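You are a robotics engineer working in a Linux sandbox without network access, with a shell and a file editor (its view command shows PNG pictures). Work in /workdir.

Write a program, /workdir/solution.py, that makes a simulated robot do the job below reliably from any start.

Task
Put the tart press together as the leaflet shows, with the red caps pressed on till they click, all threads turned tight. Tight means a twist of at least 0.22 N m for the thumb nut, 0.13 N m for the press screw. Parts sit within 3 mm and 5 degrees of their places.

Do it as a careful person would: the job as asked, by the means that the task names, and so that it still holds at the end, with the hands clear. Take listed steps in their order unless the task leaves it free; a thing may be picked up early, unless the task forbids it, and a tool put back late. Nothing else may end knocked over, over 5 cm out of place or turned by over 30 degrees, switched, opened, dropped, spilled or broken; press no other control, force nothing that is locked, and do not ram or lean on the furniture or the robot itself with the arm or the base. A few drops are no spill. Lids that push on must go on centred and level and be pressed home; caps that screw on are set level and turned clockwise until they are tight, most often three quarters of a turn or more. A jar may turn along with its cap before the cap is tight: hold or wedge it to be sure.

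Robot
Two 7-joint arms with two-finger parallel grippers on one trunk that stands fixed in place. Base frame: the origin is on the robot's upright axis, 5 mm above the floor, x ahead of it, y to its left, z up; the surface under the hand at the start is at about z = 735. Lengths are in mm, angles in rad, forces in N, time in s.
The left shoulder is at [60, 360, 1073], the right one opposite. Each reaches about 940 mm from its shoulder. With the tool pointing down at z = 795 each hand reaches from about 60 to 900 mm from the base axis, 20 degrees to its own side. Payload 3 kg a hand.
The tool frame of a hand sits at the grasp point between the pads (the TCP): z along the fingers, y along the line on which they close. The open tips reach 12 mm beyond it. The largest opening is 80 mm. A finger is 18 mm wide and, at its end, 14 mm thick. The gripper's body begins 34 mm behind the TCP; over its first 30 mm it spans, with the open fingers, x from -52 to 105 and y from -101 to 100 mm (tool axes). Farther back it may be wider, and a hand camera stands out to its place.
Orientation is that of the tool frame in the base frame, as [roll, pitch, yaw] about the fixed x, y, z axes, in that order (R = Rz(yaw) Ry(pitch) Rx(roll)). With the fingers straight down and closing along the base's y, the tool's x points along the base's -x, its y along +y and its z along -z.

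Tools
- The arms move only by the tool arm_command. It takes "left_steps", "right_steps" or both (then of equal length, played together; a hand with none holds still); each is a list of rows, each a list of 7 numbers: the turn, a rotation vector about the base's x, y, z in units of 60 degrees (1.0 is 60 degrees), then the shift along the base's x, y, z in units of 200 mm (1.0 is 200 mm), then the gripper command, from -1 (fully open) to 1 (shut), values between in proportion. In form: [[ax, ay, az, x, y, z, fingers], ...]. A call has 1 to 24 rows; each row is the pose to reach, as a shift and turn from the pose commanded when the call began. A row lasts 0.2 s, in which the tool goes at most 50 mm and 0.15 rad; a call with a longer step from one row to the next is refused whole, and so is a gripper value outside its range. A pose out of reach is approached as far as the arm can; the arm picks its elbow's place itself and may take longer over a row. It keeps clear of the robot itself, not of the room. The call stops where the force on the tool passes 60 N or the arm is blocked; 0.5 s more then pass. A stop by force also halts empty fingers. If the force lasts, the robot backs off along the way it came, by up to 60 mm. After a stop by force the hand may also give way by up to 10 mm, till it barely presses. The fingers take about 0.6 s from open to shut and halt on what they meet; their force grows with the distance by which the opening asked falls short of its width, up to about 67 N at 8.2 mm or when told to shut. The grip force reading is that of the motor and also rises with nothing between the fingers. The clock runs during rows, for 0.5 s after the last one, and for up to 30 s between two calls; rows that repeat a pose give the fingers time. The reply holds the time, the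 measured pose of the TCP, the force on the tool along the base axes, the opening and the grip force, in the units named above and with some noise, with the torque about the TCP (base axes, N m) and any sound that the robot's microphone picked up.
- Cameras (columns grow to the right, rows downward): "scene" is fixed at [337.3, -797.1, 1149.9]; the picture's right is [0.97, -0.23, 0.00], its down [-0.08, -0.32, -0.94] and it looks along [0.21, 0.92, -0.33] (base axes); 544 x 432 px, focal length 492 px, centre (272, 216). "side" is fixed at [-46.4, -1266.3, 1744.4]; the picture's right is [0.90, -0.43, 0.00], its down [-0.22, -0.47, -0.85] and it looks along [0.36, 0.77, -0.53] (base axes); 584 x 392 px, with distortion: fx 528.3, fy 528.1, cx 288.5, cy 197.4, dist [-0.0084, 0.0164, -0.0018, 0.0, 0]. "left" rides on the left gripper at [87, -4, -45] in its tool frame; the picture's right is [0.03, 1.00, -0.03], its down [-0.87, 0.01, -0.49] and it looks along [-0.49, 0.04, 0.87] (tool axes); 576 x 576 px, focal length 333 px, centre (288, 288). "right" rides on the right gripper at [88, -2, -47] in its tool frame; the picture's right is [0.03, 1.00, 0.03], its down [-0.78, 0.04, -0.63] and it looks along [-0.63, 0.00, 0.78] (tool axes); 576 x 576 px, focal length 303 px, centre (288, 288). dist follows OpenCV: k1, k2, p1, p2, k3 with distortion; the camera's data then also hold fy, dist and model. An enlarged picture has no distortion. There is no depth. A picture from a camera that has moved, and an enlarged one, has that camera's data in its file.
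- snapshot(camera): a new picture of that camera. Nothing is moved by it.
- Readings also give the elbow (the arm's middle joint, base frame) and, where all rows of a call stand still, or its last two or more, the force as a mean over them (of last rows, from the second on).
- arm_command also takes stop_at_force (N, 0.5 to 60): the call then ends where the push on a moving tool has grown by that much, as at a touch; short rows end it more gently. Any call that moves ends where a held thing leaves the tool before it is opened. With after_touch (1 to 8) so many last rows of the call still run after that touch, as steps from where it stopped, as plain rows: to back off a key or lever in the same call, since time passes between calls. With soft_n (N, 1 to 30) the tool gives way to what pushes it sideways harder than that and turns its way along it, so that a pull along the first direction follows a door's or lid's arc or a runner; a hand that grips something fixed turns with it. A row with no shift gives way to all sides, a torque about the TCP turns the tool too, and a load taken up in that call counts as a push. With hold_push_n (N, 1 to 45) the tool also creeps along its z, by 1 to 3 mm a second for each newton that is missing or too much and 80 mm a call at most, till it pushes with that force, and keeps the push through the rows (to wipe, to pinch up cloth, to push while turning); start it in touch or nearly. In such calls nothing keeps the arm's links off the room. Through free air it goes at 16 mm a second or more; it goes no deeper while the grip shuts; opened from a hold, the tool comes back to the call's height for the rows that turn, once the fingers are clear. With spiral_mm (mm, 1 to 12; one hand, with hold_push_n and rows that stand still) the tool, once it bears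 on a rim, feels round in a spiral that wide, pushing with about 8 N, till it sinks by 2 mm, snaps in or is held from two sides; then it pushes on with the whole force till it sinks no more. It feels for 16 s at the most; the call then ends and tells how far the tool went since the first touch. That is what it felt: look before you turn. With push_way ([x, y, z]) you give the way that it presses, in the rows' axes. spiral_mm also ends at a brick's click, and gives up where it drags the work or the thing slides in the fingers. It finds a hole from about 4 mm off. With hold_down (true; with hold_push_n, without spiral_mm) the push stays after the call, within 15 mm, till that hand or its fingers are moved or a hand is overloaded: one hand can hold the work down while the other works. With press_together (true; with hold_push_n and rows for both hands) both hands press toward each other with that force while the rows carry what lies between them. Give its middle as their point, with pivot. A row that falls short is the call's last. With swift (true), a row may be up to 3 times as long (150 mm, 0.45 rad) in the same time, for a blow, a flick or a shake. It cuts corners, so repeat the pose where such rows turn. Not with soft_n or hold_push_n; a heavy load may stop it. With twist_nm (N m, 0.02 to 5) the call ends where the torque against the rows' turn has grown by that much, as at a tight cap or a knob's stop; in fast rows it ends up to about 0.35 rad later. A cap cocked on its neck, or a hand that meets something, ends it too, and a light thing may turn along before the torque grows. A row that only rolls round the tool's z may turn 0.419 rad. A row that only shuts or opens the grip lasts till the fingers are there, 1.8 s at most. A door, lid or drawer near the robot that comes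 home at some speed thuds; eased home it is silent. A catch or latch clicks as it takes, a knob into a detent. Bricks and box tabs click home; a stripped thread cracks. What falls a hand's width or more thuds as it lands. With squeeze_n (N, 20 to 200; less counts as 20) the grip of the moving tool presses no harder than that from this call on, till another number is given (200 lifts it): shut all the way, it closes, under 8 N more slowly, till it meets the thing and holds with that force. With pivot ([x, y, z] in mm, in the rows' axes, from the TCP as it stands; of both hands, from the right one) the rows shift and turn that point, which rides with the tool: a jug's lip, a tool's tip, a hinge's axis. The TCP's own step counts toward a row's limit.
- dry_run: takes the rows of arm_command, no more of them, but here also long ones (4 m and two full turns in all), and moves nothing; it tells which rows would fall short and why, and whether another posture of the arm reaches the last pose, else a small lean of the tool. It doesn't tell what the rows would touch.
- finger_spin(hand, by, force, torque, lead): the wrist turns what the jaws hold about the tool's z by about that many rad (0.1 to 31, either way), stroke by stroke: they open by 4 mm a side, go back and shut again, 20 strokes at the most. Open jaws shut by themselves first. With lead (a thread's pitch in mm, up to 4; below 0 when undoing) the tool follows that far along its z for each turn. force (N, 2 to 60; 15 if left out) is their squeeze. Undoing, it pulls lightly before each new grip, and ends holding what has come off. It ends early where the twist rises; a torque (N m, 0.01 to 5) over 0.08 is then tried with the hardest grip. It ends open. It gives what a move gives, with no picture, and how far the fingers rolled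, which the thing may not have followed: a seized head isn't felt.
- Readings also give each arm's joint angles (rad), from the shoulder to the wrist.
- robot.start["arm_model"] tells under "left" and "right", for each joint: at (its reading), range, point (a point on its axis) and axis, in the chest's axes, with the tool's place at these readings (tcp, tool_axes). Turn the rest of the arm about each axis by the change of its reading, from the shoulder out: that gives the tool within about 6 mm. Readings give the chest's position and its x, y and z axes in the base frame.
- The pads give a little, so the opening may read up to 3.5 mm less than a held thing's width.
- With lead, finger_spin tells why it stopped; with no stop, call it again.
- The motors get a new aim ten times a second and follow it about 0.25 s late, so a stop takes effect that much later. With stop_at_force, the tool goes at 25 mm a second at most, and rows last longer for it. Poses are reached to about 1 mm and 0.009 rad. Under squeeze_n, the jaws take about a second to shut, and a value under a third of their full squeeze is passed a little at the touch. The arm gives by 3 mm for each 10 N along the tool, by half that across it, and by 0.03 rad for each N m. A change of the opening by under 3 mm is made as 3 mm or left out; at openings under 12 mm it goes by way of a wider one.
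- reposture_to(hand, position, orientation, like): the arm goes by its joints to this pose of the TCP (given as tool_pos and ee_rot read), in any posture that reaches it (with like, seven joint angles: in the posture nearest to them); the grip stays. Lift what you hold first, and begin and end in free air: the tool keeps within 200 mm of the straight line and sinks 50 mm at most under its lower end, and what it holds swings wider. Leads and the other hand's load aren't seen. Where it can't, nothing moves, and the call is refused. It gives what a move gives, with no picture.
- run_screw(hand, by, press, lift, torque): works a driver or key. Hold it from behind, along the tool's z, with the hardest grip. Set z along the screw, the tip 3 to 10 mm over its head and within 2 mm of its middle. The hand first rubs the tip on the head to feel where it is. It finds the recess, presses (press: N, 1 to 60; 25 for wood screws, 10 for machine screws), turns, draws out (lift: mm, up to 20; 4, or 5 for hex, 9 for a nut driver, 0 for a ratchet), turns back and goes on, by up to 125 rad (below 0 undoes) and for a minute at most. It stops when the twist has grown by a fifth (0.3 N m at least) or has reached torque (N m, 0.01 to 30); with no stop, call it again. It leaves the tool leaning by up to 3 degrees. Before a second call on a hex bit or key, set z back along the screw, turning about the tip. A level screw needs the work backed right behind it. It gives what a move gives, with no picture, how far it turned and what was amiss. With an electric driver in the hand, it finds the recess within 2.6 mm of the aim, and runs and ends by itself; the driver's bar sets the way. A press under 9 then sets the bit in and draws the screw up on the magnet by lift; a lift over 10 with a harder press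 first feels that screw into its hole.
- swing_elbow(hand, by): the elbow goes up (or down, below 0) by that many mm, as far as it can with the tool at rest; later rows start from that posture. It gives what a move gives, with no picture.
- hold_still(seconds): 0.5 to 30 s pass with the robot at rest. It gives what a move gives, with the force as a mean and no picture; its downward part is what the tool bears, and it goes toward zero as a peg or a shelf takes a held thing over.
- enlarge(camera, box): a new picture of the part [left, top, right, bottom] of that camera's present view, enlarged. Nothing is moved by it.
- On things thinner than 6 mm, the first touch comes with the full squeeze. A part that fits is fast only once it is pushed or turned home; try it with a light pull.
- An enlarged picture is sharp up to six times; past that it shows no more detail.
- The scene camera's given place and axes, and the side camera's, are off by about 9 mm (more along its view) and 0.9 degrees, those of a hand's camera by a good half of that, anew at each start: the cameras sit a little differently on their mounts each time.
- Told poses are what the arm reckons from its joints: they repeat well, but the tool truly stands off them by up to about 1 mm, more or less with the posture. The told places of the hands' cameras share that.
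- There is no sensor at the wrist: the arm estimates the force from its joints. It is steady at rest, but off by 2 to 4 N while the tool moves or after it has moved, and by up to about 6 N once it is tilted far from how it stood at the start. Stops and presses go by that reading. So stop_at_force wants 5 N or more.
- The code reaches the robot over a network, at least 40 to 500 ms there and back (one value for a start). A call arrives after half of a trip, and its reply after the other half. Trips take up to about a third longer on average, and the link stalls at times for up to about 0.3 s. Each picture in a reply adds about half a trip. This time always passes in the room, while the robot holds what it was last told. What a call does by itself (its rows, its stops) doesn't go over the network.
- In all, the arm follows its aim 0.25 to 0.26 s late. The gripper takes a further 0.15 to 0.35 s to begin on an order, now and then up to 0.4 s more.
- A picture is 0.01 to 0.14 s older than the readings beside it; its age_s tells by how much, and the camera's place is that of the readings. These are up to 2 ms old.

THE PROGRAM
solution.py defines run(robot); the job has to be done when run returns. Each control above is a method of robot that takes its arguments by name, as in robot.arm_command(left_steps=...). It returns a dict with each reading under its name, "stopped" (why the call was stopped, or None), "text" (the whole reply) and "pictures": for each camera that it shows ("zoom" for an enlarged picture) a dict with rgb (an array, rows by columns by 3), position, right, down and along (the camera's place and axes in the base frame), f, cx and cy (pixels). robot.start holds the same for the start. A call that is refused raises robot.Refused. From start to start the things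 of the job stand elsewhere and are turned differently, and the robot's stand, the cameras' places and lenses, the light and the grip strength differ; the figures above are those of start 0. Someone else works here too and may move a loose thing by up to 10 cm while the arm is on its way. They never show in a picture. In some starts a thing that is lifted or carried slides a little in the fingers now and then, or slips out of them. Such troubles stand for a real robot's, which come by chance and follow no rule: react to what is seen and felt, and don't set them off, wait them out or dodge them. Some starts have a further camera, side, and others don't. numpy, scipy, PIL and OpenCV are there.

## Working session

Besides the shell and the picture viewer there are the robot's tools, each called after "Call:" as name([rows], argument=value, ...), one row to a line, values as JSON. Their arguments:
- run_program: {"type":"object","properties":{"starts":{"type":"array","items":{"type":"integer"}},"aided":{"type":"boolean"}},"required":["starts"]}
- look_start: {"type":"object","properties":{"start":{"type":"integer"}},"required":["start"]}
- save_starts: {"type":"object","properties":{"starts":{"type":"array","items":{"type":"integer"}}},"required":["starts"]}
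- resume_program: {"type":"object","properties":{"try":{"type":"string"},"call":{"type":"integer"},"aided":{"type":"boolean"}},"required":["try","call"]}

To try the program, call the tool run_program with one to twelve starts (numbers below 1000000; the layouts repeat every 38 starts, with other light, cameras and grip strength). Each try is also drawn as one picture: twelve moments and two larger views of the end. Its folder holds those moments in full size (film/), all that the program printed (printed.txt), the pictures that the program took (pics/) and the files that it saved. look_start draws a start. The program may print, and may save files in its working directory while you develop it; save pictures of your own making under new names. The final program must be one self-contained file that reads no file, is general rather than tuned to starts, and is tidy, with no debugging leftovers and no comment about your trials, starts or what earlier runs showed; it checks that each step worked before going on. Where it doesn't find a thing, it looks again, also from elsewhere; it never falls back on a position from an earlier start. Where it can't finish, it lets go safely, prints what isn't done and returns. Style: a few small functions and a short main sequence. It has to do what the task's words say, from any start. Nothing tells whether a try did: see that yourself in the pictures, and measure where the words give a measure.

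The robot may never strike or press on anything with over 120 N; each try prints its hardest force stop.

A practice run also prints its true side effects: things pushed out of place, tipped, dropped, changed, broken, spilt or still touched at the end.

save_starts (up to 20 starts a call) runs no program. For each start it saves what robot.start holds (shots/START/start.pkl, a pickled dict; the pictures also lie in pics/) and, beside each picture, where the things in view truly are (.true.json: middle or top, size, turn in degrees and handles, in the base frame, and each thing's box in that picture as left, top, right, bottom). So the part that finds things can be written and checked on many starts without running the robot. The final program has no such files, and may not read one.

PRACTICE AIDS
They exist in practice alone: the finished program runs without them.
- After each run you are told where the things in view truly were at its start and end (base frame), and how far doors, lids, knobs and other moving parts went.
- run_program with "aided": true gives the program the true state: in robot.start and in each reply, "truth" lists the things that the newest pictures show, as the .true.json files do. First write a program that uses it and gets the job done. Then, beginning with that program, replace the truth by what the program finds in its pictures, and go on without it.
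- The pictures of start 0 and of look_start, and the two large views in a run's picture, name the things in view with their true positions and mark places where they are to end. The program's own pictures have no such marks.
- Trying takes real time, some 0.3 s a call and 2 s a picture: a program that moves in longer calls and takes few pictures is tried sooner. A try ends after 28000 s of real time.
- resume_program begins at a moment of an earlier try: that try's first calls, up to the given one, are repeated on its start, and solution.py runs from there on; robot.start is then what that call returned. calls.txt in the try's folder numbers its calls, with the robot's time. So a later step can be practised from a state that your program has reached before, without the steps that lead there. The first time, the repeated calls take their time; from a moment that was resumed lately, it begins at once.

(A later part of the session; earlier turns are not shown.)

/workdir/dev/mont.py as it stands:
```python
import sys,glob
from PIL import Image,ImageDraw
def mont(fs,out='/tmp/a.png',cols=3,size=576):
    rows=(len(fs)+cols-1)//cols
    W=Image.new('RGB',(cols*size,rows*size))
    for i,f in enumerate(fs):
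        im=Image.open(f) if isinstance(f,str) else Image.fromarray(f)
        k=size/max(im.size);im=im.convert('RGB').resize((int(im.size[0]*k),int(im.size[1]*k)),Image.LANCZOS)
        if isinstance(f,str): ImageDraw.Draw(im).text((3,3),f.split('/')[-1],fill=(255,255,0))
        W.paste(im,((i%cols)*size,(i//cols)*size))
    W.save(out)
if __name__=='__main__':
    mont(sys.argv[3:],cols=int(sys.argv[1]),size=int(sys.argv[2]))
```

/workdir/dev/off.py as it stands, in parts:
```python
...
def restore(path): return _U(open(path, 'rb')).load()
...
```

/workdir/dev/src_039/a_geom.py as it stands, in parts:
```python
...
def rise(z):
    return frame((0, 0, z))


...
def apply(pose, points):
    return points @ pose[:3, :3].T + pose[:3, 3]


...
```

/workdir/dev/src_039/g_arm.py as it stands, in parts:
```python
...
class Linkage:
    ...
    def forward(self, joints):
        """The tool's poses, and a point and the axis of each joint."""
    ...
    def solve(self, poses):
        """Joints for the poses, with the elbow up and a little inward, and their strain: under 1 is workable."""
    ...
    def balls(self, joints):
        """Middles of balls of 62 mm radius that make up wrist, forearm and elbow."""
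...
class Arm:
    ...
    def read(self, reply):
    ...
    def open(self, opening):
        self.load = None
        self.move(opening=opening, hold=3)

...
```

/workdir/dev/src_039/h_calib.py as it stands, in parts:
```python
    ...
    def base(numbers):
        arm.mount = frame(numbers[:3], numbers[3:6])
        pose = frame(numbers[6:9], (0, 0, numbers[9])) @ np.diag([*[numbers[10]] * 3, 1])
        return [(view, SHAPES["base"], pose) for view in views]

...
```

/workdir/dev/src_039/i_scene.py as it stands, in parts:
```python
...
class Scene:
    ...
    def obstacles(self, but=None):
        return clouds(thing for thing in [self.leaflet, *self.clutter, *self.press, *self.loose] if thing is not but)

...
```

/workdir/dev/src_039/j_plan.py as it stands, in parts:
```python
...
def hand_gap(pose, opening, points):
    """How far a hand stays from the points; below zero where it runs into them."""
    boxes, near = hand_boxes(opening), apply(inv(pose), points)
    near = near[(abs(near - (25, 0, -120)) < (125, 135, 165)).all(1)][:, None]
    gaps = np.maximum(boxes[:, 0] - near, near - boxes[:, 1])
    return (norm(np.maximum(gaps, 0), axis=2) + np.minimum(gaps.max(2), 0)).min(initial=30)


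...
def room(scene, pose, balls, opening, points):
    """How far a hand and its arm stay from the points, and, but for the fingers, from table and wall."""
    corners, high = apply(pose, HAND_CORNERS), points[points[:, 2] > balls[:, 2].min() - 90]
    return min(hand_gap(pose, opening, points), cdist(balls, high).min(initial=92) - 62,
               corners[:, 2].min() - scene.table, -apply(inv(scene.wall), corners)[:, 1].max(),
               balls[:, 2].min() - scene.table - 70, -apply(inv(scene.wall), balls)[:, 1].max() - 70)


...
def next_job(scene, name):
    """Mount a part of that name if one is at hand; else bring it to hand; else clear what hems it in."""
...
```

```bash
cd /workdir; cat dev/src/f_find.py
```

```text
WORK_AREA = (280, -620), (990, 640)
COLOURS = {"grey": (5.1, -0.05, -0.1), "dark": (4.05, -0.05, 0), "black": (3.55, -0.05, -0.05), "brass": (4.6, 0.2, 0.9),
           "red": (4.4, 1.1, 0.1), "blue": (4.6, -0.85, -0.6), "green": (4.45, -0.9, 0.05), "wood": (4.5, 0.3, 0.4)}
TABLE_LIGHT = 4.9
TO_HUES = np.array([[1 / 3, 1 / 3, 1 / 3], [1, -1, 0], [0, 1, -1]]).T     # from the logarithms of red, green, blue


def best(things):
    return max(things, key=lambda thing: thing.score)


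def nearest_views(views, points, count=3):
    showing = [view for view in views if view.shows(view.project(points)).mean() > 0.7]
    return sorted(showing, key=lambda view: norm(view.camera[:3, 3] - points.mean(0)))[:count]


def hues_of(points, views, percent=50):
    return np.median([np.percentile(sample(view.image, view.project(points[None]))[0], percent, 0) for view in views], 0) @ TO_HUES


def colour_miss(thing, views, colour):
    return max(norm(hues_of(thing.cloud * 0.85 + thing.middle * 0.15, views) - COLOURS[colour]) - 0.4, 0)


def bare_die(part, views, others):
    """Whether what seems to be a tin is the hollow of a die, which has the same edges but is not dark."""
    tops = [apply(die.pose, circle(0, 0.93 * die.shape.radius, die.shape.height, 40)[0])
            for die in others if (part.name, die.name) == ("tin", "die") and norm(die.middle - part.middle) < 15]
    if tops: note('   bare', [hues_of(top, views, 75)[0] - hues_of(part.cloud, views)[0] for top in tops])  # dev
    return any(hues_of(top, views, 75)[0] - hues_of(part.cloud, views)[0] < 0.65 for top in tops)


def judged(thing, views, colour, doubt, reaches=(3, 2, 1)):
    """The thing refined on its nearest views; its edges and colour add to its score."""
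    views = nearest_views(views, thing.cloud)
    if not views:
        return thing
    seen = best(refine(thing.put(thing.pose @ yawed(roll)), views, doubt, reaches) for roll in thing.shape.rolls)
    seen.score += thing.score - 0.5 * colour_miss(seen, views, colour)
    return seen


def find_standing(edges, name, shape, rim, colour, count, foot=0):
    """A thing that stands on the table, or lies about level on something at the height foot."""
    turns, step = (np.arange(0, np.pi, 0.035), 2) if shape.boxes else ((0,), 1)
    doubt = (3, 3, foot / 2, foot / 100, foot / 100, 0.05 * bool(shape.boxes))
    for pose, merit in edges.matches(shape, rim, foot, count, turns, step):
        yield judged(Thing(name, shape, pose, merit), edges.views, colour, doubt)


def resting_poses(shape):
    """The ways in which a turned part can stand or lie, with its middle over the origin."""
    form, middle = shape.turned[0][1], (0, shape.cloud[:, 2].mean())
    hull = ConvexHull(np.vstack([form, form * (-1, 1)]))
    for (a, b), (x, z, offset) in zip(hull.points[hull.simplices], hull.equations):
        if (a - middle) @ (b - a) < 0 < (b - middle) @ (b - a) and x > -1e-6 and norm(b - a) > 7:
            pose = rise(-offset) @ pitched(np.arctan2(x, -z))
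            yield frame((-apply(pose, shape.cloud)[:, 0].mean(), 0, 0)) @ pose


def all_round(pose):
    """The pose of a turned part, turned about the upright in as many steps as its tilt calls for."""
    return [yawed(turn) @ pose for turn in np.linspace(0, 2 * np.pi, 1 + int(24 * norm(pose[:2, 2])), False)]


def coloured_spots(edges, colour, floor, height, known, taken, count):
    """The places of the floor that look most like the colour at that height over it, where no known thing is in the way."""
    cells, miss, seen = floor + (0, 0, height), 0.5, 0.2
    for view in edges.views:
        pixels = view.project(cells)
        shown, hues = sample(view.clear_of(known), pixels), sample(view.image, pixels) @ TO_HUES
        if shown.any():
            hues[..., 0] += TABLE_LIGHT - np.median(hues[shown > 0, 0])
            miss += shown * (norm(hues - COLOURS[colour], axis=2) - sample(view.striking, pixels))
            seen += shown
    miss = ndimage.gaussian_filter(miss / seen, 1.2)
    miss[taken(cells)] = np.inf
    spots = np.argwhere(miss == ndimage.minimum_filter(miss, 15))
    return [floor[spot] for spot in sorted(map(tuple, spots), key=lambda spot: miss[spot])[:count]]


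def find_resting(edges, name, shape, floor, known, taken, count):
    """A turned part in any of its resting poses, sought at the unexplained spots of its colour."""
    colour, shifts = KINDS[name].colour, level_shifts(24, 3)
    for spot in coloured_spots(edges, colour, floor, 0.9 * min(shape.radius, shape.height), known, taken, count):
        views = nearest_views(edges.views, spot[None])
        for rest in resting_poses(shape):
            things = [best_shift(Thing(name, shape, frame(spot) @ pose), views, shifts, 2.5, fill=1) for pose in all_round(rest)]
            for thing in sorted(things, key=lambda thing: 0.3 * taken(thing.cloud).mean() - thing.score)[:2]:
                yield judged(thing, views, colour, (3, 3, 0.1, 0.002, 0.002, 0.3), (4, 3, 2, 1))


def likely_fits(guess, floor):
    """Lists of things like the guess: some for the ways of resting on the floor, and some for being propped up."""
    if guess.shape.boxes:
        bars = [Thing(guess.name, shape, rise(-shape.cloud[:, 2].min())) for shape in (guess.shape, *guess.shape.upset())]
        return ([[bar.put(frame(floor, (0, 0, turn_of(guess.pose)[2] + turn)) @ bar.pose) for turn in spread(-0.3, 0.3, 0.025)]
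                 for bar in bars],
                [[bar.put(guess.pose @ frame(turn=(roll, tilt, 0))) for roll, tilt in product((-0.3, 0, 0.3), spread(-0.15, 0.15, 0.04))]
                 for bar in bars[:-1]])
    centred = frame(-guess.shape.cloud.mean(0))
    return ([[guess.put(frame(floor) @ pose) for pose in all_round(rest)] for rest in resting_poses(guess.shape)],
            [[guess.put(frame(guess.middle) @ pose) for tilt in spread(0, np.pi, 0.35) for pose in all_round(pitched(tilt) @ centred)]])


def closer_fit(guess, views, floor, others):
    """The part as close views show it. It is taken to rest on the floor, unless propped up it fits much better."""
    def fitted(groups, shifts, doubt):
        for things in groups:
            things = [best_shift(thing, views, shifts, 2, others, 0.5) for thing in things]
            for thing, roll in product(sorted(things, key=lambda thing: -thing.score)[:3], guess.shape.rolls):
                yield refine(thing.put(thing.pose @ yawed(roll)), views, doubt, (4, 3, 2, 1.5, 1, 0.6), others)

    def evidence(thing):
        count = sum(len(view.outline(thing.shape, thing.pose, others)[0]) for view in views)
        return (thing.score - 0.3) * count * (0.75 + 0.25 * (thing in resting) + 0.03 * thing.pose[2, 2])

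    rests, props = likely_fits(guess, floor)
    shifts = grid(spread(-15, 15, 3), spread(-15, 15, 3), spread(-8, 16, 4)).reshape(-1, 3)
    resting = list(fitted(rests, level_shifts(24, 2), (3, 3, 0.5, 0, 0, 0.2)))
    if guess.shape.boxes: note('   sides', [max(evidence(thing) for thing in resting[n:n + 9]) for n in range(0, len(resting), 9)])  # dev
    return max(*resting, *fitted(props, shifts, (3, 3, 3, 0.2, 0.2, 0.2)), key=evidence)


def find_block(edges, scale, taken):
    shapes = [Shape(boxes=[((-32, -wide, 0), (32, wide, high))], scale=scale) for wide, high in ((32, 40), (20, 64))]
    return pick_out([block for shape in shapes for block in find_standing(edges, "block", shape, shape.height, "wood", 20)
                     if block.at[0] > 380 and not taken(block.at) and block.score > 0.3], ["block"])


def find_dishes(edges, taken, height=22):
    """The dishes and other wide, low things, each as a cloud of points that covers it."""
    cells, rims = edges.cells(height), norm(edges.at(height - 2), axis=2) > 0.45
    rims[rims] = ~taken(cells[rims])
    labels, count = ndimage.label(ndimage.maximum_filter(rims, 9))
    for label in range(1, count + 1):
        rim = np.argwhere(rims & (labels == label))
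        if len(rim) > 150 and np.linalg.eigvalsh(np.cov(rim.T))[0] > 120 and rim[:, 0].mean() > 100:
            cover = cv2.fillConvexPoly(np.zeros(rims.shape, "u1"), cv2.convexHull(rim[:, ::-1].astype("i4")), 1)
            cloud = np.vstack([cells[tuple(rim[::3].T)], cells[::5, ::5][cover[::5, ::5] > 0]])
            yield Thing("dish", SimpleNamespace(cloud=cloud), np.eye(4))


def find_leaflet(edges, scale):
    foot, card = (Shape(boxes=[((0, -212, low), (0.5, 212, high))], scale=scale) for low, high in ((-5, 0), (0, 307)))
    found = []
    for pose, merit in edges.matches(foot, 0, 2, 25, np.arange(-0.3, 0.3, 0.015), 2):
        pose = pose @ pitched(0.553)
        views = nearest_views(edges.views, apply(pose, card.cloud), 4)
        found.append(best_shift(Thing("leaflet", card, pose), views, spread(-60, 60, 2)[:, None] * pose[:3, 1], 3))
        found[-1].score += merit
    return best(found)


def find_wall(views, table):
    """The pose of the table's left edge, where the wall rises; y points into the wall."""
    edges = EdgeMap(views, table, (330, 400), (930, 850))
    return edges.matches(Shape(boxes=[((-280, 0, -5), (280, 0.5, 0))]), 0, 0, 1, np.arange(-0.2, 0.2, 0.01), 2)[0][0]


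def overlap(one, other):
    """The share of one thing's top view that lies in the other's."""
    return np.mean(cKDTree(other.cloud[:, :2]).query(one.cloud[:, :2])[0] < 4)


def pick_out(found, names):
    """The best of the things found, bars first: one for each name, no two in one place."""
    names, chosen = list(names), []
    for thing in sorted(found, key=lambda thing: (not thing.shape.boxes, -thing.score)):
        if thing.name in names and all(max(overlap(thing, other), overlap(other, thing)) < 0.4 for other in chosen):
            names.remove(thing.name)
            chosen.append(thing)
    return chosen
```

```bash
cd /workdir; cat dev/src/c_vision.py dev/src/d_search.py; cat dev/t15.py
```

```text
# ---------------------------------------------------------------- fitting edge models to pictures

def sample(image, pixels):
    return cv2.remap(image, pixels.astype("f4"), None, cv2.INTER_LINEAR)


class View:
    """A picture from a hand camera, with the state of that hand."""

    def __init__(self, picture, arm):
        self.arm, self.hand, self.opening = arm, arm.pose, arm.opening
        axes = np.c_[picture["right"], picture["down"], picture["along"]]
        self.told = frame(picture["position"], turn_of(axes))
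        self.f, self.centre = picture["f"], np.array([picture["cx"], picture["cy"]]) - 0.5
        self.image = cv2.GaussianBlur(np.log(picture["rgb"].astype("f4") + 20), (0, 0), 0.7)
        self.striking = np.tanh(norm(self.image - np.log(cv2.medianBlur(picture["rgb"], 91) + np.float32(20)), axis=2) ** 2 * 3)
        self.open = np.pad(np.ones(np.subtract(self.image.shape[:2], 6), "u1"), 3)

    @property
    def camera(self):
        return self.told @ self.arm.mount

    def pixels(self, points):
        """Pixels of points that are given in the camera's frame."""
        return points[..., :2] / np.maximum(points[..., 2:], 1) * self.f + self.centre

    def project(self, points):
        return self.pixels(apply(inv(self.camera), points))

    def pixel_size(self, points):
        return np.median(apply(inv(self.camera), points)[:, 2]) / self.f

    def mask_hand(self):
        for box in hand_boxes(self.opening)[:7]:
            corners = self.project(apply(self.hand, grid(*box.T).reshape(-1, 3)))
            cv2.fillConvexPoly(self.open, cv2.convexHull(corners.astype("i4")), 0)
        self.open = cv2.erode(self.open, np.ones((5, 5), "u1"))
        return self

    def compare(self, earlier):
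        """Let only that be striking which has changed since an earlier image from this place."""
        image, window = self.image - np.median(self.image - earlier, (0, 1)), np.ones((5, 5))
        change = norm(image - image.clip(cv2.erode(earlier, window), cv2.dilate(earlier, window)), axis=2)
        self.striking = np.tanh(cv2.morphologyEx(change, cv2.MORPH_CLOSE, window) ** 2 * 12) * (0.4 + 0.6 * self.striking)

    def clear_of(self, things):
        """A mask of the pixels that show neither the hand nor these things."""
        pixels = self.project(clouds(things))
        clear = self.open.copy()
        clear[tuple(np.rint(pixels[self.shows(pixels), ::-1]).astype(int).T)] = 0
        return cv2.erode(clear, np.ones((5, 5), "u1"))

    def shows(self, pixels):
        return sample(self.open, pixels[None])[0] > 0

    def outline(self, shape, pose, others=()):
        """The shape's edge points that are in sight, with their pixels and normals."""
        eye = self.camera[:3, 3]
        points, tangents = shape.lines(apply(inv(pose), eye))
        pixels = self.project(apply(pose, points))
        normals = unit(self.project(apply(pose, points + 0.1 * tangents)) - pixels)[:, ::-1] * (1, -1)
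        seen = self.shows(pixels)
        for other in [Thing("", shape, pose), *others]:
            back = inv(other.pose)
            seen[seen] = ~other.shape.hides(apply(back @ pose, points[seen]), apply(back, eye))
        return points[seen], pixels[seen], normals[seen]

    def edge_offsets(self, pixels, normals, reach):
        """How far along each normal the clearest near edge lies, in pixels; nan for none."""
        steps = np.arange(-np.ceil(reach) - 1, np.ceil(reach) + 1.1, 0.5)
        colours = sample(self.image, pixels[:, None] + normals[:, None] * steps[:, None])
        slope = norm(colours[:, 2:] - colours[:, :-2], axis=2)
        steps, before, here, after = steps[2:-2], slope[:, :-2], slope[:, 1:-1], slope[:, 2:]
        peaks = (here >= before) & (here > after) & (here > 0.035)
        merit = peaks * np.sqrt(here) * np.exp(-(steps / reach) ** 2)
        offsets = steps + 0.25 * (before - after) / np.minimum(before - 2 * here + after, -1e-6)
        best = np.arange(len(pixels)), merit.argmax(1)
        return np.where(merit[best] > 0, offsets[best], np.nan)

    def agreement(self, pixels, across):
        """Near 1 where the picture changes along these steps and not at right angles to them."""
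        def change(step):
            return cv2.transform((sample(self.image, pixels + step) - sample(self.image, pixels - step)) ** 2, np.ones((1, 3)))

        wanted, unwanted = change(across), change(across[:, ::-1] * (1, -1))
        return (wanted - unwanted) / (wanted + unwanted + 0.03) * sample(self.open, pixels)


def fit(sightings, guess, reaches, doubt, others=()):
    """Tune numbers till the model's edges lie on those of the pictures.

    sightings(numbers) lists (view, shape, pose); edges are sought within each reach (mm) in turn.
    doubt is how far each number may be off; others are things that may hide edges.
    """
    def misses(numbers, matches):
        out = [(numbers - guess) / np.maximum(doubt, 1e-6)]
        for (view, _, pose), (points, pixels, normals, weight) in zip(sightings(numbers), matches):
            out.append(((view.project(apply(pose, points)) - pixels) * normals).sum(1) * weight)
        return np.concatenate(out)

    numbers = guess = np.array(guess, float)
    for reach in reaches:
        matches = []
        for view, shape, pose in sightings(numbers):
            points, pixels, normals = view.outline(shape, pose, others)
            offsets, size = np.zeros(0), 1
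            if len(points):
                size = view.pixel_size(apply(pose, points))
                offsets = view.edge_offsets(pixels, normals, max(reach / size, 1.5))
            good = np.isfinite(offsets)
            matches.append((points[good], (pixels + normals * offsets[:, None])[good], normals[good], min(size, 0.4)))
        miss = misses(numbers, matches)
        slopes = np.array([misses(numbers + step, matches) - miss for step in np.eye(len(guess)) * 1e-4]).T / 1e-4
        change = np.zeros(len(guess))
        for _ in range(12):
            weight = 1 / (1 + (4 * (miss + slopes @ change) / reach) ** 2)
            weight[:len(guess)] = 1
            change = -np.linalg.solve(slopes.T * weight @ slopes, slopes.T * weight @ miss)
        numbers = numbers + change
    return numbers


def best_shift(thing, views, shifts, blur=1.0, others=(), fill=0):
    """The thing, moved by that one of the shifts which lays it on the most edges, and scored.

    fill is the weight for covering pixels that are unlike their surroundings.
    """
    merit, count = np.zeros(len(shifts)), 0
    for view in views:
        points, _, normals = view.outline(thing.shape, thing.pose, others)
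        if len(points):
            points = apply(thing.pose, points)
            across = normals * max(blur / view.pixel_size(points), 1)
            merit += view.agreement(view.project(points + shifts[:, None]), across).sum(1)
            merit += fill * len(points) * sample(view.striking, view.project(thing.cloud[::5] + shifts[:, None])).mean(1)
            count += len(points)
    return Thing(thing.name, thing.shape, frame(shifts[merit.argmax()]) @ thing.pose, merit.max() / max(count, 30))


def refine(thing, views, doubt, reaches=(3, 2, 1, 0.6), others=(), axes=np.eye(4)):
    """The thing as the views show it, scored; doubt is how far it may shift and turn in those axes."""
    middle = frame(thing.middle, turn_of(axes))

    def moved(numbers):
        return middle @ frame(numbers[:3], numbers[3:]) @ inv(middle) @ thing.pose

    numbers = fit(lambda numbers: [(view, thing.shape, moved(numbers)) for view in views],
                  np.zeros(6), reaches, doubt, others)
    return best_shift(thing.put(moved(numbers)), views, np.zeros((1, 3)), 0.7, others)


# ---------------------------------------------------------------- finding things

class EdgeMap:
    """The level edges on which several views agree, as seen from above at 1 mm a cell."""

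    def __init__(self, views, level, low, high):
        self.views, self.level, self.low = views, level, np.array(low, float)
        self.size = tuple(np.subtract(high, low).astype(int))
        self.layers = []
        cells = self.cells(0, 100).astype("f4")
        for view in views:
            eye, pixels = view.camera[:3, 3], view.project(cells)
            coarse = np.maximum(norm(cells - eye.astype("f4"), axis=2) / view.f, 1).astype("f4")
            image = sample(view.image, pixels)
            dx, dy = (cv2.Sobel(image, -1, *order, scale=1 / 8) for order in ((0, 1), (1, 0)))
            xx, yy, xy = (cv2.transform(a * b, np.ones((1, 3))) for a, b in ((dx, dx), (dy, dy), (dx, dy)))
            weight = sample(view.open, pixels) / coarse ** 2
            gain = weight / (cv2.dilate(xx + yy, np.ones((3, 3))) + (0.1 / coarse) ** 2)
            self.layers.append((eye, np.dstack([(xx - yy) * gain, 2 * xy * gain, weight]).astype("f2")))

    def cells(self, height, margin=0):
        return grid(*(np.arange(-margin, n + margin) + a for a, n in zip(self.low, self.size)), [self.level + height])[:, :, 0]

    def at(self, height):
        """Edges at that height over the level: cosine and sine of twice the normal's angle."""
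        total = 0
        for eye, layer in self.layers:
            zoom = (eye[2] - self.level) / (eye[2] - self.level - height)
            row, column = (eye[:2] - self.low) * (1 - zoom) + 100
            total = total + cv2.warpAffine(layer.astype("f4"), np.array([[zoom, 0, column], [0, zoom, row]]), self.size[::-1],
                                           flags=cv2.INTER_LINEAR | cv2.WARP_INVERSE_MAP)
        return total[..., :2] / (total[..., 2:] + 0.1)

    def matches(self, shape, rim, foot, count, turns=(0,), step=1):
        """The poses, with the shape's origin at height foot, whose creases at its rim fit best."""
        field = cv2.GaussianBlur(self.at(foot + rim), (0, 0), 0.6 * step)[::step, ::step]
        points, tangents = (np.vstack(column) for column in zip(*shape.creases))
        on_rim = abs(points[:, 2] - rim) < 0.3
        points, tangents = points[on_rim] / step, tangents[on_rim]
        half = int(norm(points[:, :2], axis=1).max()) + 2
        best, best_turn = np.zeros((2, *field.shape[:2]), "f4")
        for turn in turns:
            kernel = np.zeros((2 * half + 1, 2 * half + 1, 2), "f4")
            twice = 2 * (np.arctan2(tangents[:, 1], tangents[:, 0]) + turn)
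            cells = np.rint(apply(yawed(turn), points)[:, :2] + half).astype(int)
            np.add.at(kernel, tuple(cells.T), -np.c_[np.cos(twice), np.sin(twice)] / len(points))
            merit = sum(cv2.filter2D(field[..., k], -1, kernel[..., k], borderType=0) for k in (0, 1))
            best_turn[merit > best] = turn
            best = np.maximum(best, merit)
        peaks = np.argwhere((best == ndimage.maximum_filter(best, 9)) & (best > 0.08))
        peaks = sorted(map(tuple, peaks), key=lambda cell: -best[cell])[:count]
        return [(frame((*(self.low + np.multiply(cell, step)), self.level + foot), (0, 0, best_turn[cell])), best[cell])
                for cell in peaks]


# t15.py RUN keep name from to : redo an inspect offline
exec(open('/workdir/dev/off.py').read())
import re
for run,k,name,a,b in zip(*[iter(sys.argv[1:])]*5):
    sc=restore(f'runs/{run}/s{k}.pkl'); V=logged(run,int(a),int(b))[-4:]; sc.loose=[p for p in sc.loose if p.name!=name]
    l=[l for l in open(f'runs/{run}/notes.txt') if l.startswith(b+' inspected')][0]; at=np.array([float(x) for x in re.findall(r'-?\d+\.\d+',l)][1:4])+(0,0,sc.table)
    sh=sc.shapes[name]
    if sh.boxes: g=best(best_shift(Thing(name,sh,frame((*at[:2],sc.table),(0,0,t))),V,level_shifts(6,2),2) for t in np.arange(0,np.pi,0.03))
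    else: g=Thing(name,sh,frame(at-sh.cloud.mean(0)))
    t0=time.time(); s=closer_fit(g,V,sc.floor(g.middle),sc.around(g))
    print(run,b,name,s.at,s.middle,f'tilt {np.degrees(np.arccos(s.pose[2,2].clip(-1,1))):.0f} score {s.score:.2f} miss {colour_miss(s,V,KINDS[name].colour):.2f}',sc.is_upset(s),sc.sunk(s),f'{time.time()-t0:.0f}s')
    cv2.imwrite('/tmp/a.png',np.hstack([cv2.getRectSubPix(overlay(v,[s],sc.around(g)),(250,250),tuple(map(float,v.project(at[None])[0]))) for v in V])[...,::-1])
```

```bash
cd /workdir; grep -h "inspected" runs/03[5-9]_start*/notes.txt | awk '{name=$3; if ($3=="ram") name="rambar"; s=$NF; u=""; if (s=="UPSET") {s=$(NF-1); u="U"}; print name, s u}' | sort | awk '{a[$1]=a[$1]" "$2} END {for (k in a) print k, a[k]}'; grep -h "  loose" runs/03[5-9]_start*/notes.txt | awk '{name=$3; print name, $NF}' | sort | awk '{a[$1]=a[$1]" "$2} END {for (k in a) print k, substr(a[k],1,100)}'
```

```text
tin  0.07 0.69 0.69 0.70 0.70 0.71 0.71 0.71
cap  0.75 0.77 0.77 0.78 0.80 0.83 0.84
pad  0.63 0.68 0.80 0.84 0.85 0.85
nut  0.74 0.77 0.78 0.78 0.79 0.79 0.79 0.79 0.79 0.79 0.80 0.80 0.80 0.82 0.82 0.83 0.83 0.83 0.84 0.85
die  0.07 0.07 0.09 0.17 0.70 0.73 0.73 0.75 0.75 0.79 0.79 0.80
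bush  0.08 0.08 0.10 0.65 0.65 0.67 0.68 0.68 0.68 0.69 0.70 0.72 0.74 0.75 0.76 0.79 0.79 0.81 0.81 0.81 0.81 0.82 0.82
plunger  0.14 0.56 0.69 0.71
bridge  0.34U 0.34U 0.34U 0.34U 0.34U 0.35U 0.35U 0.35U 0.35U 0.35U 0.35U 0.69 0.70 0.70 0.82 0.83 0.83 0.83 0.84 0.85 0.85 0.86 0.86 0.86 0.86U 0.86U 0.87 0.87 0.87 0.87 0.87 0.88 0.88 0.88 0.88 0.89
screw  0.13 0.16 0.29 0.32 0.35 0.38 0.39 0.39 0.42 0.45 0.47 0.47 0.48 0.49 0.49 0.50 0.51 0.56
rambar  0.77 0.77 0.78 0.79 0.81 0.81 0.81 0.82 0.82 0.82 0.83 0.83 0.83
sleeve  0.76 0.91 0.91
tin  0.05 0.68 0.68 0.68 0.68 0.69 0.69 0.69 0.69 0.70 0.70 0.70 0.70 0.70 0.70 0.70 0.70 0.71 0.71 0.71
cap  0.78 0.78 0.79 0.79 0.80 0.80 0.80 0.81 0.81 0.81 0.81 0.82 0.82 0.83 0.83 0.84 0.84 0.84 0.85 0.85
pad  0.56 0.79 0.85 0.87 0.88 0.88 0.88 0.88 0.89 0.89 0.90 0.90 0.90 0.90 0.90 0.91 0.91 0.92
nut  0.58 0.60 0.62 0.68 0.71 0.73 0.76 0.78 0.79 0.81 0.81 0.81 0.82 0.82 0.83 0.83 0.83 0.83 0.83 0.83
die  0.09 0.69 0.70 0.73 0.73 0.73 0.74 0.74 0.75 0.75 0.75 0.75 0.76 0.76 0.76 0.76 0.76 0.77 0.78 0.78
bush  0.03 0.04 0.66 0.66 0.68 0.69 0.71 0.71 0.74 0.75 0.76 0.77 0.78 0.78 0.78 0.79 0.79 0.79 0.79 0.80
plunger  0.53 0.65 0.67 0.67 0.67 0.68 0.68 0.70 0.70 0.71 0.71 0.71 0.71 0.71 0.71 0.71 0.71 0.72 0.72 0.72
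ram  0.22 0.67 0.71 0.72 0.74 0.75 0.76 0.77 0.77 0.78 0.78 0.78 0.80 0.80 0.81 0.82 0.82 0.83 0.83 0.83
bridge  0.25 0.26 0.26 0.26 0.26 0.28 0.28 0.28 0.28 0.31 0.31 0.59 0.61 0.61 0.66 0.80 0.81 0.83 0.84 0.84
screw  0.17 0.49 0.50 0.51 0.54 0.54 0.54 0.55 0.57 0.58 0.59 0.59 0.60 0.60 0.60 0.60 0.62 0.62 0.62 0.66
sleeve  0.78 0.89 0.89 0.91 0.92 0.92 0.93 0.93 0.94 0.94 0.94 0.94 0.94 0.94 0.94 0.94 0.94 0.94 0.94 0.94
```

```bash
cd /workdir; grep -n "did not get\|passed its limit\|TROUBLE" runs/039_start13/notes.txt | cut -c1-220; n=$(grep -n "did not get" runs/039_start13/notes.txt | head -1 | cut -d: -f1); sed -n "$((n-22)),$((n+6))p" runs/039_start13/notes.txt | cut -c1-220; cat dev/src/g_arm.py
```

```text
211:453   TROUBLE the bush slipped out of the fingers
244:566    * reposture_to {'stopped (left hand)': 'the force on the tool passed its limit at 60 N (the readings are from after the stop); the commanded pose is now the measured one'}
247:566   TROUBLE the left arm did not get where it was sent
528   held bush [-0.25 0.02 -0.44] [-0.09 3.54 0.04] 0.52 0.59 
529   gripped -1.29 [0.50 -1.50 0.20]
530   travel 200.00
534   held bush [0.09 0.02 -0.33] [0.02 -7.65 -0.01] 0.62 0.67 
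537   set down [0.32 -0.16 0.26]
539   travel 80.00
543   travel 80.00
547   travel 80.00
549   posture [0.23 0.02 0.28 2.69 -0.01 0.43 -2.62] ([[ 0.51  0.02 -0.01  2.69  0.    0.43 -2.63]] [0.07])
551   travel 80.00
553   posture [0.26 0.02 0.25 2.69 -0.02 0.43 -1.05] ([[ 0.51  0.02 -0.01  2.69  0.    0.43 -1.06]] [0.07])
555 inspected bush 0.00 [415.15 160.76 13.15] 90.00 0.65 
555 == keep bush sim 1053.40 real 888.84
555 move bush left 12.44 [406.12 151.29 753.86] [0.61 0.64 -0.45] [625.83 245.83 762.19] [-0.41 -0.41 0.81]
555   travel 80.00
559   loose bush [-0.14 -0.23 -0.04] 0.68
562   held bush [-0.04 0.08 -0.15] [0.03 2.42 0.06] 0.82 0.85 
563   gripped -1.49 [0.50 -1.20 1.50]
564   travel 80.00
566    * reposture_to {'stopped (left hand)': 'the force on the tool passed its limit at 60 N (the readings are from after the stop); the commanded pose is now the measured one'}
566    move left [48.50 5.94 67.43] [-687.11 -498.63 867.15] [-0.40 0.40 0.90]
566   posture [0.70 0.57 -0.39 1.96 0.25 1.06 -0.16] ([[ 0.2   0.88 -0.26  1.48  0.77  1.65  0.43]] [0.00])
566   TROUBLE the left arm did not get where it was sent
566   travel 140.00
568    * reposture_to {'heard': 'thud', 'stopped (left hand)': 'the held thing left the tool; the commanded pose is now the measured one'}
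568    move left [44.25 47.77 -19.39] [-254.26 378.94 -916.48] [-1.30 -0.60 0.90]
569   travel 80.00
572   travel 80.00
617   travel 80.00
# ---------------------------------------------------------------- the arms

DOWN = pitched(np.pi)       # the tool pointing down, its camera toward -x


def downward(at, yaw=0.0):
    return frame(at, (0, 0, yaw)) @ DOWN


class Linkage:
    """An arm's kinematics, for many postures at once."""

    def __init__(self, start, side):
        model = start["arm_model"][side]
        self.chest = frame(start["chest position"], turn_of(np.transpose(start["chest axes"])))
        self.tool = frame(model["tcp"], turn_of(np.transpose(model["tool_axes"])))
        self.at, self.range, self.point, self.axis = (np.array(model[key]) for key in ("at", "range", "point", "axis"))
        self.sign = 1 if side == "left" else -1

    def forward(self, joints):
        """The tool's poses, and a point and the axis of each joint."""
        poses, points, axes = np.tile(self.chest, (len(joints), 1, 1)), [], []
        for point, axis, angles in zip(self.point, self.axis, (joints - self.at).T):
            step = np.tile(np.eye(4), (len(joints), 1, 1))
            step[:, :3, :3] = Rotation.from_rotvec(angles[:, None] * axis).as_matrix()
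            step[:, :3, 3] = point - step[:, :3, :3] @ point
            poses = poses @ step
            points.append(poses[:, :3] @ (*point, 1))
            axes.append(poses[:, :3, :3] @ axis)
        return poses @ self.tool, np.stack(points, 1), np.stack(axes, 1)

    def solve(self, poses):
        """Joints for the poses, with the elbow up and a little inward, and their strain: under 1 is workable."""
        poses, rule = np.array(poses), np.array([0, 0.3, 1, 0, 0, 0, 0])
        joints = np.tile([0, 0.3, 0, 2, 0, 0.9, -0.8], (len(poses), 1))
        for _ in range(25):
            now, points, axes = self.forward(joints)
            miss = np.c_[(poses - now)[:, :3, 3] / 300,
                         Rotation.from_matrix((poses @ inv(now))[:, :3, :3]).as_rotvec(), -joints @ rule]
            slopes = np.dstack([np.cross(axes, now[:, None, :3, 3] - points) / 300, axes, np.tile(rule, (len(poses), 1))])
            step = np.linalg.solve(slopes @ slopes.transpose(0, 2, 1) + 1e-3 * np.eye(7), slopes @ miss[..., None])[..., 0]
            joints += np.c_[step[:, :6].clip(-0.3, 0.3), step[:, 6]]
        middle = self.range.mean(1)
        joints = (joints - middle + np.pi) % (2 * np.pi) - np.pi + middle
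        spare = np.minimum(joints - self.range[:, 0], self.range[:, 1] - joints)
        spare[:, 3] = np.minimum(joints[:, 3] - 0.5, 0.1 + 5 * spare[:, 3])
        spare[:, 5] = np.minimum(2 * joints[:, 5] - 0.2, spare[:, 5])       # the wrist locks up when straight
        return joints, np.maximum((0.7 - spare.min(1)) / 0.6, norm(miss, axis=1) / 0.003)

    def balls(self, joints):
        """Middles of balls of 62 mm radius that make up wrist, forearm and elbow."""
        _, points, axes = self.forward(joints)
        wrist, elbow = points[:, 5], points[:, 3]
        return np.stack([wrist + share * (elbow - wrist) + self.sign * side * axes[:, 5]
                         for share in (0, 0.2, 0.4) for side in (-70, 30)]
                        + [elbow + side * axes[:, 3] for side in (-55, 55)], 1)


class Arm:
    def __init__(self, robot, side):
        self.robot, self.side, self.links = robot, side, Linkage(robot.start, side)
        self.sign = self.links.sign
        self.rest = downward((350, 330 * self.sign, 1100))
        self.mount = np.eye(4)      # how the camera stands off its told place
        self.fingers, self.clicked = -1.0, False
        self.load = None            # the part that it holds, in the hand's frame
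        self.read(robot.start)
        self.aim = self.pose

    def read(self, reply):
        def reading(name):
            return np.array(reply[f"{self.side}_{name}"])

        self.pose = frame(reading("tool_pos"), Rotation.from_euler("xyz", reading("ee_rot")).as_rotvec())
        self.force, self.torque = reading("contact_force"), reading("wrist_torque")
        self.opening = float(reading("gripper_width"))
        self.joints = reading("joint angles")  # dev
        self.clicked |= any(sound in str(reply.get("heard")) for sound in ("snap", "click"))

    def call(self, control, **arguments):
        try:
            return getattr(self.robot, control)(**arguments)
        except self.robot.Refused as refusal:
            raise Refusal(f"the robot refused a move: {refusal}") from None

    def arrive(self, reply, aim):
        """Take in a move's reply. Where the move fell short, the robot goes on from the pose it reached."""
        self.read(reply)
        miss = inv(aim) @ self.pose
        strayed = norm(miss[:3, 3]) > 3 + 0.6 * norm(self.force) or norm(turn_of(miss)) > 0.05
        if (strayed or reply['stopped']) and 'as much as was asked' not in str(reply['stopped']): note('   move', self.side, miss[:3, 3], turn_of(miss) * 1000, self.force)  # dev
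        self.aim = self.pose if strayed or reply["stopped"] else aim
        if self.load and (self.opening < 4 or "left the tool" in str(reply["stopped"])):
            name, self.load = self.load.name, None
            raise Slip(f"the {name} slipped out of the fingers")

    def look(self):
        return View(self.robot.snapshot(camera=self.side)["pictures"][self.side], self)

    def move(self, *goals, opening=None, step=45, turn_step=0.13, hold=0, **options):
        """Go straight through these poses and stay for so many rows. Returns the last reply."""
        if opening is not None:
            self.fingers = float(np.clip(1 - opening / 40, -1, 1))
        poses = [self.aim]
        for start, goal in zip([self.aim, *goals], goals):
            shift, turn = (goal - start)[:3, 3], turn_of(inv(start) @ goal)
            shares = np.linspace(0, 1, int(max(norm(shift) / step, norm(turn) / turn_step)) + 2)[1:]
            poses += [frame(shift * share) @ start @ frame(turn=turn * share) for share in shares]
        poses = poses[1:] + poses[-1:] * hold
        for first in range(0, len(poses), 22):
            rows = [[*(turn_of(pose @ inv(self.aim)) * 3 / np.pi).tolist(),
                     *((pose - self.aim)[:3, 3] / 200).tolist(), self.fingers] for pose in poses[first:first + 22]]
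            reply = self.call("arm_command", **{f"{self.side}_steps": rows}, **options)
            self.arrive(reply, poses[first + len(rows) - 1])
            if reply["stopped"]:
                break
        return reply

    def go(self, goal, **options):
        """A straight move through free air; back again if the hand is held up."""
        start = self.aim
        for _ in range(3):
            if self.move(goal, **options)["stopped"]:
                break
            if norm((self.pose - goal)[:3, 3]) < 4:
                return
            if norm(self.force) > 12:
                self.move(start)
                break
            self.aim = self.pose
        raise Trouble(f"the {self.side} hand did not get where it was sent")

    def swing(self, goal):
        """A move by the joints through free air, which ends in the arm's usual posture."""
        angles = Rotation.from_matrix(goal[:3, :3]).as_euler("xyz")
        self.arrive(self.call("reposture_to", hand=self.side, position=goal[:3, 3].tolist(), orientation=angles.tolist(),
                              like=self.links.solve([goal])[0][0].tolist()), goal)
        if abs(self.joints - self.links.solve([goal])[0][0]).max() > .1: note('  posture', self.joints, self.links.solve([goal]))  # dev
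        if norm((self.pose - goal)[:3, 3]) > 8:
            raise Trouble(f"the {self.side} arm did not get where it was sent")

    def feel(self, goal, force=6, step=3):
        """Go slowly toward the goal till the hand meets something. Returns whether it did."""
        start = self.aim
        touched = bool(self.move(goal, step=step, stop_at_force=force)["stopped"])
        if touched:
            way = unit((goal - start)[:3, 3])
            self.aim = frame(way * (way @ (self.pose - goal)[:3, 3])) @ goal
        return touched

    def land(self, goal, force=6, step=3):
        """Feel toward the goal, and once more after a touch, since the force reading can mislead."""
        return self.feel(goal, force, step) and self.feel(goal, force, step)

    def grip(self, squeeze):
        self.move(opening=0, hold=7, squeeze_n=squeeze)

    def open(self, opening):
        self.load = None
        self.move(opening=opening, hold=3)

    def spin(self, angle, lead, torque):
        """Turn what is between the fingers clockwise. Returns how far they rolled, and whether they were stopped."""
        reply = self.call("finger_spin", hand=self.side, by=angle, lead=min(lead, 4), torque=torque, force=25)
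        self.read(reply)
        self.aim = self.pose
        if reply['stopped']: note('  spin stop', str(reply['stopped'])[:90])  # dev
        return reply["fingers rolled"], bool(reply["stopped"])

    def twist(self, torque, width):
        """Grip what is between the fingers and try it slowly clockwise. Returns whether it withstands the torque."""
        self.grip(3000 * torque / width)
        before = self.torque[2]
        stopped = self.move(self.aim @ yawed(0.32), turn_step=0.015, twist_nm=torque)["stopped"]
        return self.opening > width - 6 and (bool(stopped) or self.torque[2] - max(before, 0) > torque)
```

```bash
cd /workdir; ls runs/039_start13/*.pkl | tr '\n' ' '; grep -n "^56[3-8]\b" runs/039_start13/calls.txt | cut -c1-420; cat dev/off.py | head -70
```

```text
runs/039_start13/log.pkl runs/039_start13/s064.pkl runs/039_start13/s086.pkl runs/039_start13/s1058.pkl runs/039_start13/s108.pkl runs/039_start13/s1094.pkl runs/039_start13/s142.pkl runs/039_start13/s164.pkl runs/039_start13/s198.pkl runs/039_start13/s220.pkl runs/039_start13/s242.pkl runs/039_start13/s276.pkl runs/039_start13/s298.pkl runs/039_start13/s324.pkl runs/039_start13/s347.pkl runs/039_start13/s376.pkl runs/039_start13/s406.pkl runs/039_start13/s443.pkl runs/039_start13/s521.pkl runs/039_start13/s555.pkl runs/039_start13/s636.pkl runs/039_start13/s670.pkl runs/039_start13/s707.pkl runs/039_start13/s742.pkl runs/039_start13/s778.pkl runs/039_start13/s813.pkl runs/039_start13/s848.pkl runs/039_start13/s877.pkl runs/039_start13/s903.pkl runs/039_start13/s964.pkl runs/039_start13/s997.pkl 563:563 1078.3 s arm_command
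564:564 1079.8 s arm_command
565:565 1080.8 s arm_command
566:566 1084.9 s reposture_to
567:567 1086.2 s arm_command
568:568 1088.8 s reposture_to
# offline helpers: load sources and logged pictures
import glob,pickle,types,sys,time,numpy as np,cv2
sys.path.insert(0,'/workdir/dev')
from mont import mont
np.set_printoptions(precision=2,suppress=True,linewidth=200)
for f in sorted(glob.glob('/workdir/dev/src/[a-y]*.py')): exec(compile(open(f).read(),f,'exec'))
def load(path):
    L=pickle.load(open(path,'rb'));arms={s:types.SimpleNamespace(side=s,mount=np.eye(4),sign=1 if s=='left' else -1) for s in('left','right')};V=[];truth=None
    for l in L:
        if not isinstance(l,dict): truth=l;continue
        a=arms[l['side']];a.pose=np.eye(4);a.pose[:3,:3]=l['R'];a.pose[:3,3]=l['p'];a.opening=l['w']
        if 'mount' in l: a.mount=l['mount']
        
        if l['rgb'].ndim<3: l['rgb']=cv2.imdecode(l['rgb'],1)
        v=View(l,a);v.rgb=l['rgb'];v.tag=l['tag'];V.append(v)
    return V,arms,truth
def overlay(v,things,others=()):
    im=v.rgb.copy()
    for t in things:
        for u in v.outline(t.shape,t.pose,others)[1]: cv2.circle(im,tuple((u*16).round().astype(int)),12,(255,0,255),-1,cv2.LINE_AA,4)
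    return im
NAMES={'press die':'die','fluted tart tin':'tin','press plunger':'plunger','stop sleeve':'sleeve','guide bush':'bush','ram bar':'ram bar','thrust pad':'pad','press bridge':'bridge','plunger cap':'cap','thumb nut':'nut'}
def views_of(run,st):
    import json,re
    start=pickle.load(open(f'/workdir/shots/{st}/start.pkl','rb')); robot=types.SimpleNamespace(start=start)
    arms={s:Arm(robot,s) for s in('left','right')}; off={s:inv(View(start['pictures'][s],a).told)@a.pose for s,a in arms.items()}; cal={}
    for l in open(run+'/notes.txt'):
        if ' cal ' in l: cal[l.split()[2]]=np.array([float(x) for x in re.findall(r'-?\d+\.\d+',l)])/[1,1,1,1e3,1e3,1e3,1,1,1,1e3,1e3]
    V=[]
    for f in sorted(glob.glob(run+'/pics/*.json')):
        n,side=f.split('/')[-1][:-5].split('_')
        if int(n)==0 or side not in arms: continue
        pic=json.load(open(f)); pic['rgb']=cv2.imread(f[:-4]+'png')[...,::-1].copy(); a=arms[side]; a.mount=frame(cal[side][:3],cal[side][3:6])
        v=View(pic,a); v.hand=v.told@off[side]; v.rgb=pic['rgb']; v.tag=int(n); V.append(v.mask_hand())
    return V,(cal['left']+cal['right'])/2
def survey_of(st):
    if st not in (0,1,3,5,6,8,10,11):
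        V,n=views_of(glob.glob(f'/workdir/runs/01[67]_start{st}')[0],st)
        return V[:7]+V[10:17],frame(n[6:9],(0,0,n[9])),n[10],None
    M=pickle.load(open('/workdir/dev/cal.pkl','rb'))
    V,arms,truth=load(f'/workdir/runs/008_start{st}/log.pkl')
    for s in arms: arms[s].mount=frame(M[st,s][:3],M[st,s][3:6])
    n=(M[st,'left']+M[st,'right'])/2
    return [v.mask_hand() for v in V[:7]+V[8:15]],frame(n[6:9],(0,0,n[9])),n[10],truth

def note(*a): print(*a)
def show(*a): pass
class _U(pickle.Unpickler):
    def persistent_load(self, n): return None if n in ('robot','image') else globals()[n]
def restore(path): return _U(open(path, 'rb')).load()
class _P(pickle.Pickler):
    def persistent_id(self, o):
        if isinstance(o, type) and globals().get(o.__name__) is o and o.__module__ == Arm.__module__: return o.__name__
def scene_of(st):
    import os
    path=f'/workdir/dev/scene{st}.pkl'
    if os.path.exists(path): return restore(path)
    views,pose,scale,truth=survey_of(st)
    robot=types.SimpleNamespace(start=pickle.load(open(f'/workdir/shots/{st}/start.pkl','rb')))
    self=Scene.__new__(Scene); self.arms=[Arm(robot,s) for s in('left','right')]
    for a in self.arms: a.robot=None; a.pose=a.aim=a.rest
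    self.loose,self.placed,self.scale,self.snags,self.pending=[],[],scale,[],None
    self.shapes = {name: shape.scaled(self.scale) for name, shape in SHAPES.items()}
    self.base = Thing("base", self.shapes["base"], pose); self.table = pose[2,3] - PLATE * self.scale
    edges = EdgeMap(views, self.table, *WORK_AREA)
    self.wall, self.leaflet = find_wall(views, self.table), find_leaflet(edges, self.scale)
    self.read_table(edges)
    _P(open(path,'wb')).dump(self)
    return self
def topview(sc,extra=(),k=0.5):
```

```bash
cd /workdir; cat > dev/t16.py <<'E'
exec(open('/workdir/dev/off.py').read())
sc=restore('runs/039_start13/s555.pkl')
job=next_job(sc,'bush'); arm=job.arm
print(job.take[:3,3],job.leave[:3,3],job.take[:3,2],job.leave[:3,2],sc.table)
goal=rise(50)@job.leave; start=rise(40)@job.take
up,over=(rise(max(sc.table+80-p[2,3],0))@p for p in (start,goal))
J=np.linspace(*arm.links.solve([up,over])[0],30); P=arm.links.forward(J)[0]
sc.loose.remove(job.part); pts=sc.obstacles()
print(J[0],J[-1])
for j,p,b in list(zip(J,P,arm.links.balls(J)))[::3]: print(j,p[:3,3],round(room(sc,p,b,80,pts)))
j=np.array([[0.70,0.57,-0.39,1.96,0.25,1.06,-0.16]]); p=arm.links.forward(j)[0][0]; b=arm.links.balls(j)[0]
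print('stop',p[:3,3],room(sc,p,b,80,pts),hand_gap(p,80,pts),cdist(b,pts).min(1)-62,-apply(inv(sc.wall),b)[:,1]-70, b[:,2]-sc.table)
print([(t.name,t.middle) for t in sc.clutter+sc.loose],sc.base.at,sc.wall[:3,3])
E
OMP_NUM_THREADS=1 python3 dev/t16.py
```

```text
[419.24 165.05 763.09] [625.83 245.83 762.19] [-0.31 -0.33 -0.89] [-0.57 -0.57 -0.58] 740.7107223312169
[ 0.46  0.22 -0.07  2.53  0.73  0.71 -2.58] [ 0.2   0.88 -0.26  1.48  0.77  1.65  0.43]
[ 0.46  0.22 -0.07  2.53  0.73  0.71 -2.58] [419.24 165.05 820.71] 30
[ 0.43  0.29 -0.09  2.42  0.74  0.81 -2.27] [446.61 162.71 820.71] 30
[ 0.4   0.36 -0.11  2.31  0.74  0.91 -1.96] [473.63 163.46 820.76] 30
[ 0.38  0.43 -0.13  2.2   0.74  1.   -1.64] [499.84 167.16 820.81] 30
[ 0.35  0.5  -0.15  2.1   0.75  1.1  -1.33] [524.81 173.57 820.85] 30
[ 0.32  0.56 -0.17  1.99  0.75  1.2  -1.02] [548.11 182.42 820.88] 30
[ 0.3   0.63 -0.19  1.88  0.76  1.3  -0.71] [569.4  193.39 820.89] 30
[ 0.27  0.7  -0.21  1.77  0.76  1.39 -0.4 ] [588.36 206.12 820.87] 30
[ 0.24  0.77 -0.23  1.66  0.76  1.49 -0.09] [604.74 220.24 820.83] 30
[ 0.21  0.84 -0.25  1.56  0.77  1.59  0.23] [618.36 235.37 820.76] 30
stop [561.29 186.47 822.01] -13.65486398368806 -13.65486398368806 [104.53 143.34 170.93 201.92 243.16 268.84 472.63 494.63] [361.82 262.26 355.68 256.12 349.54 249.98 313.21 209.66] [302.25 307.55 352.51 357.81 402.77 408.06 545.96 568.53]
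[('block', array([ 632.04, -403.66,  760.41])), ('dish', array([ 505.02, -510.16,  762.71])), ('dish', array([ 627.97, -513.95,  762.71])), ('dish', array([ 764.24, -507.23,  762.71])), ('bridge', array([687.6 ,  -5.73, 747.8 ])), ('pad', array([395.87,  53.11, 752.84])), ('nut', array([458.08, -60.28, 750.22])), ('cap', array([399.67, -63.49, 752.33])), ('cap', array([ 468.09, -369.17,  752.33])), ('nut', array([455.28, 327.08, 750.22])), ('screw', array([ 795.83, -307.34,  762.24]))] [567.97 -18.38 760.27] [654.   530.   740.71]
```

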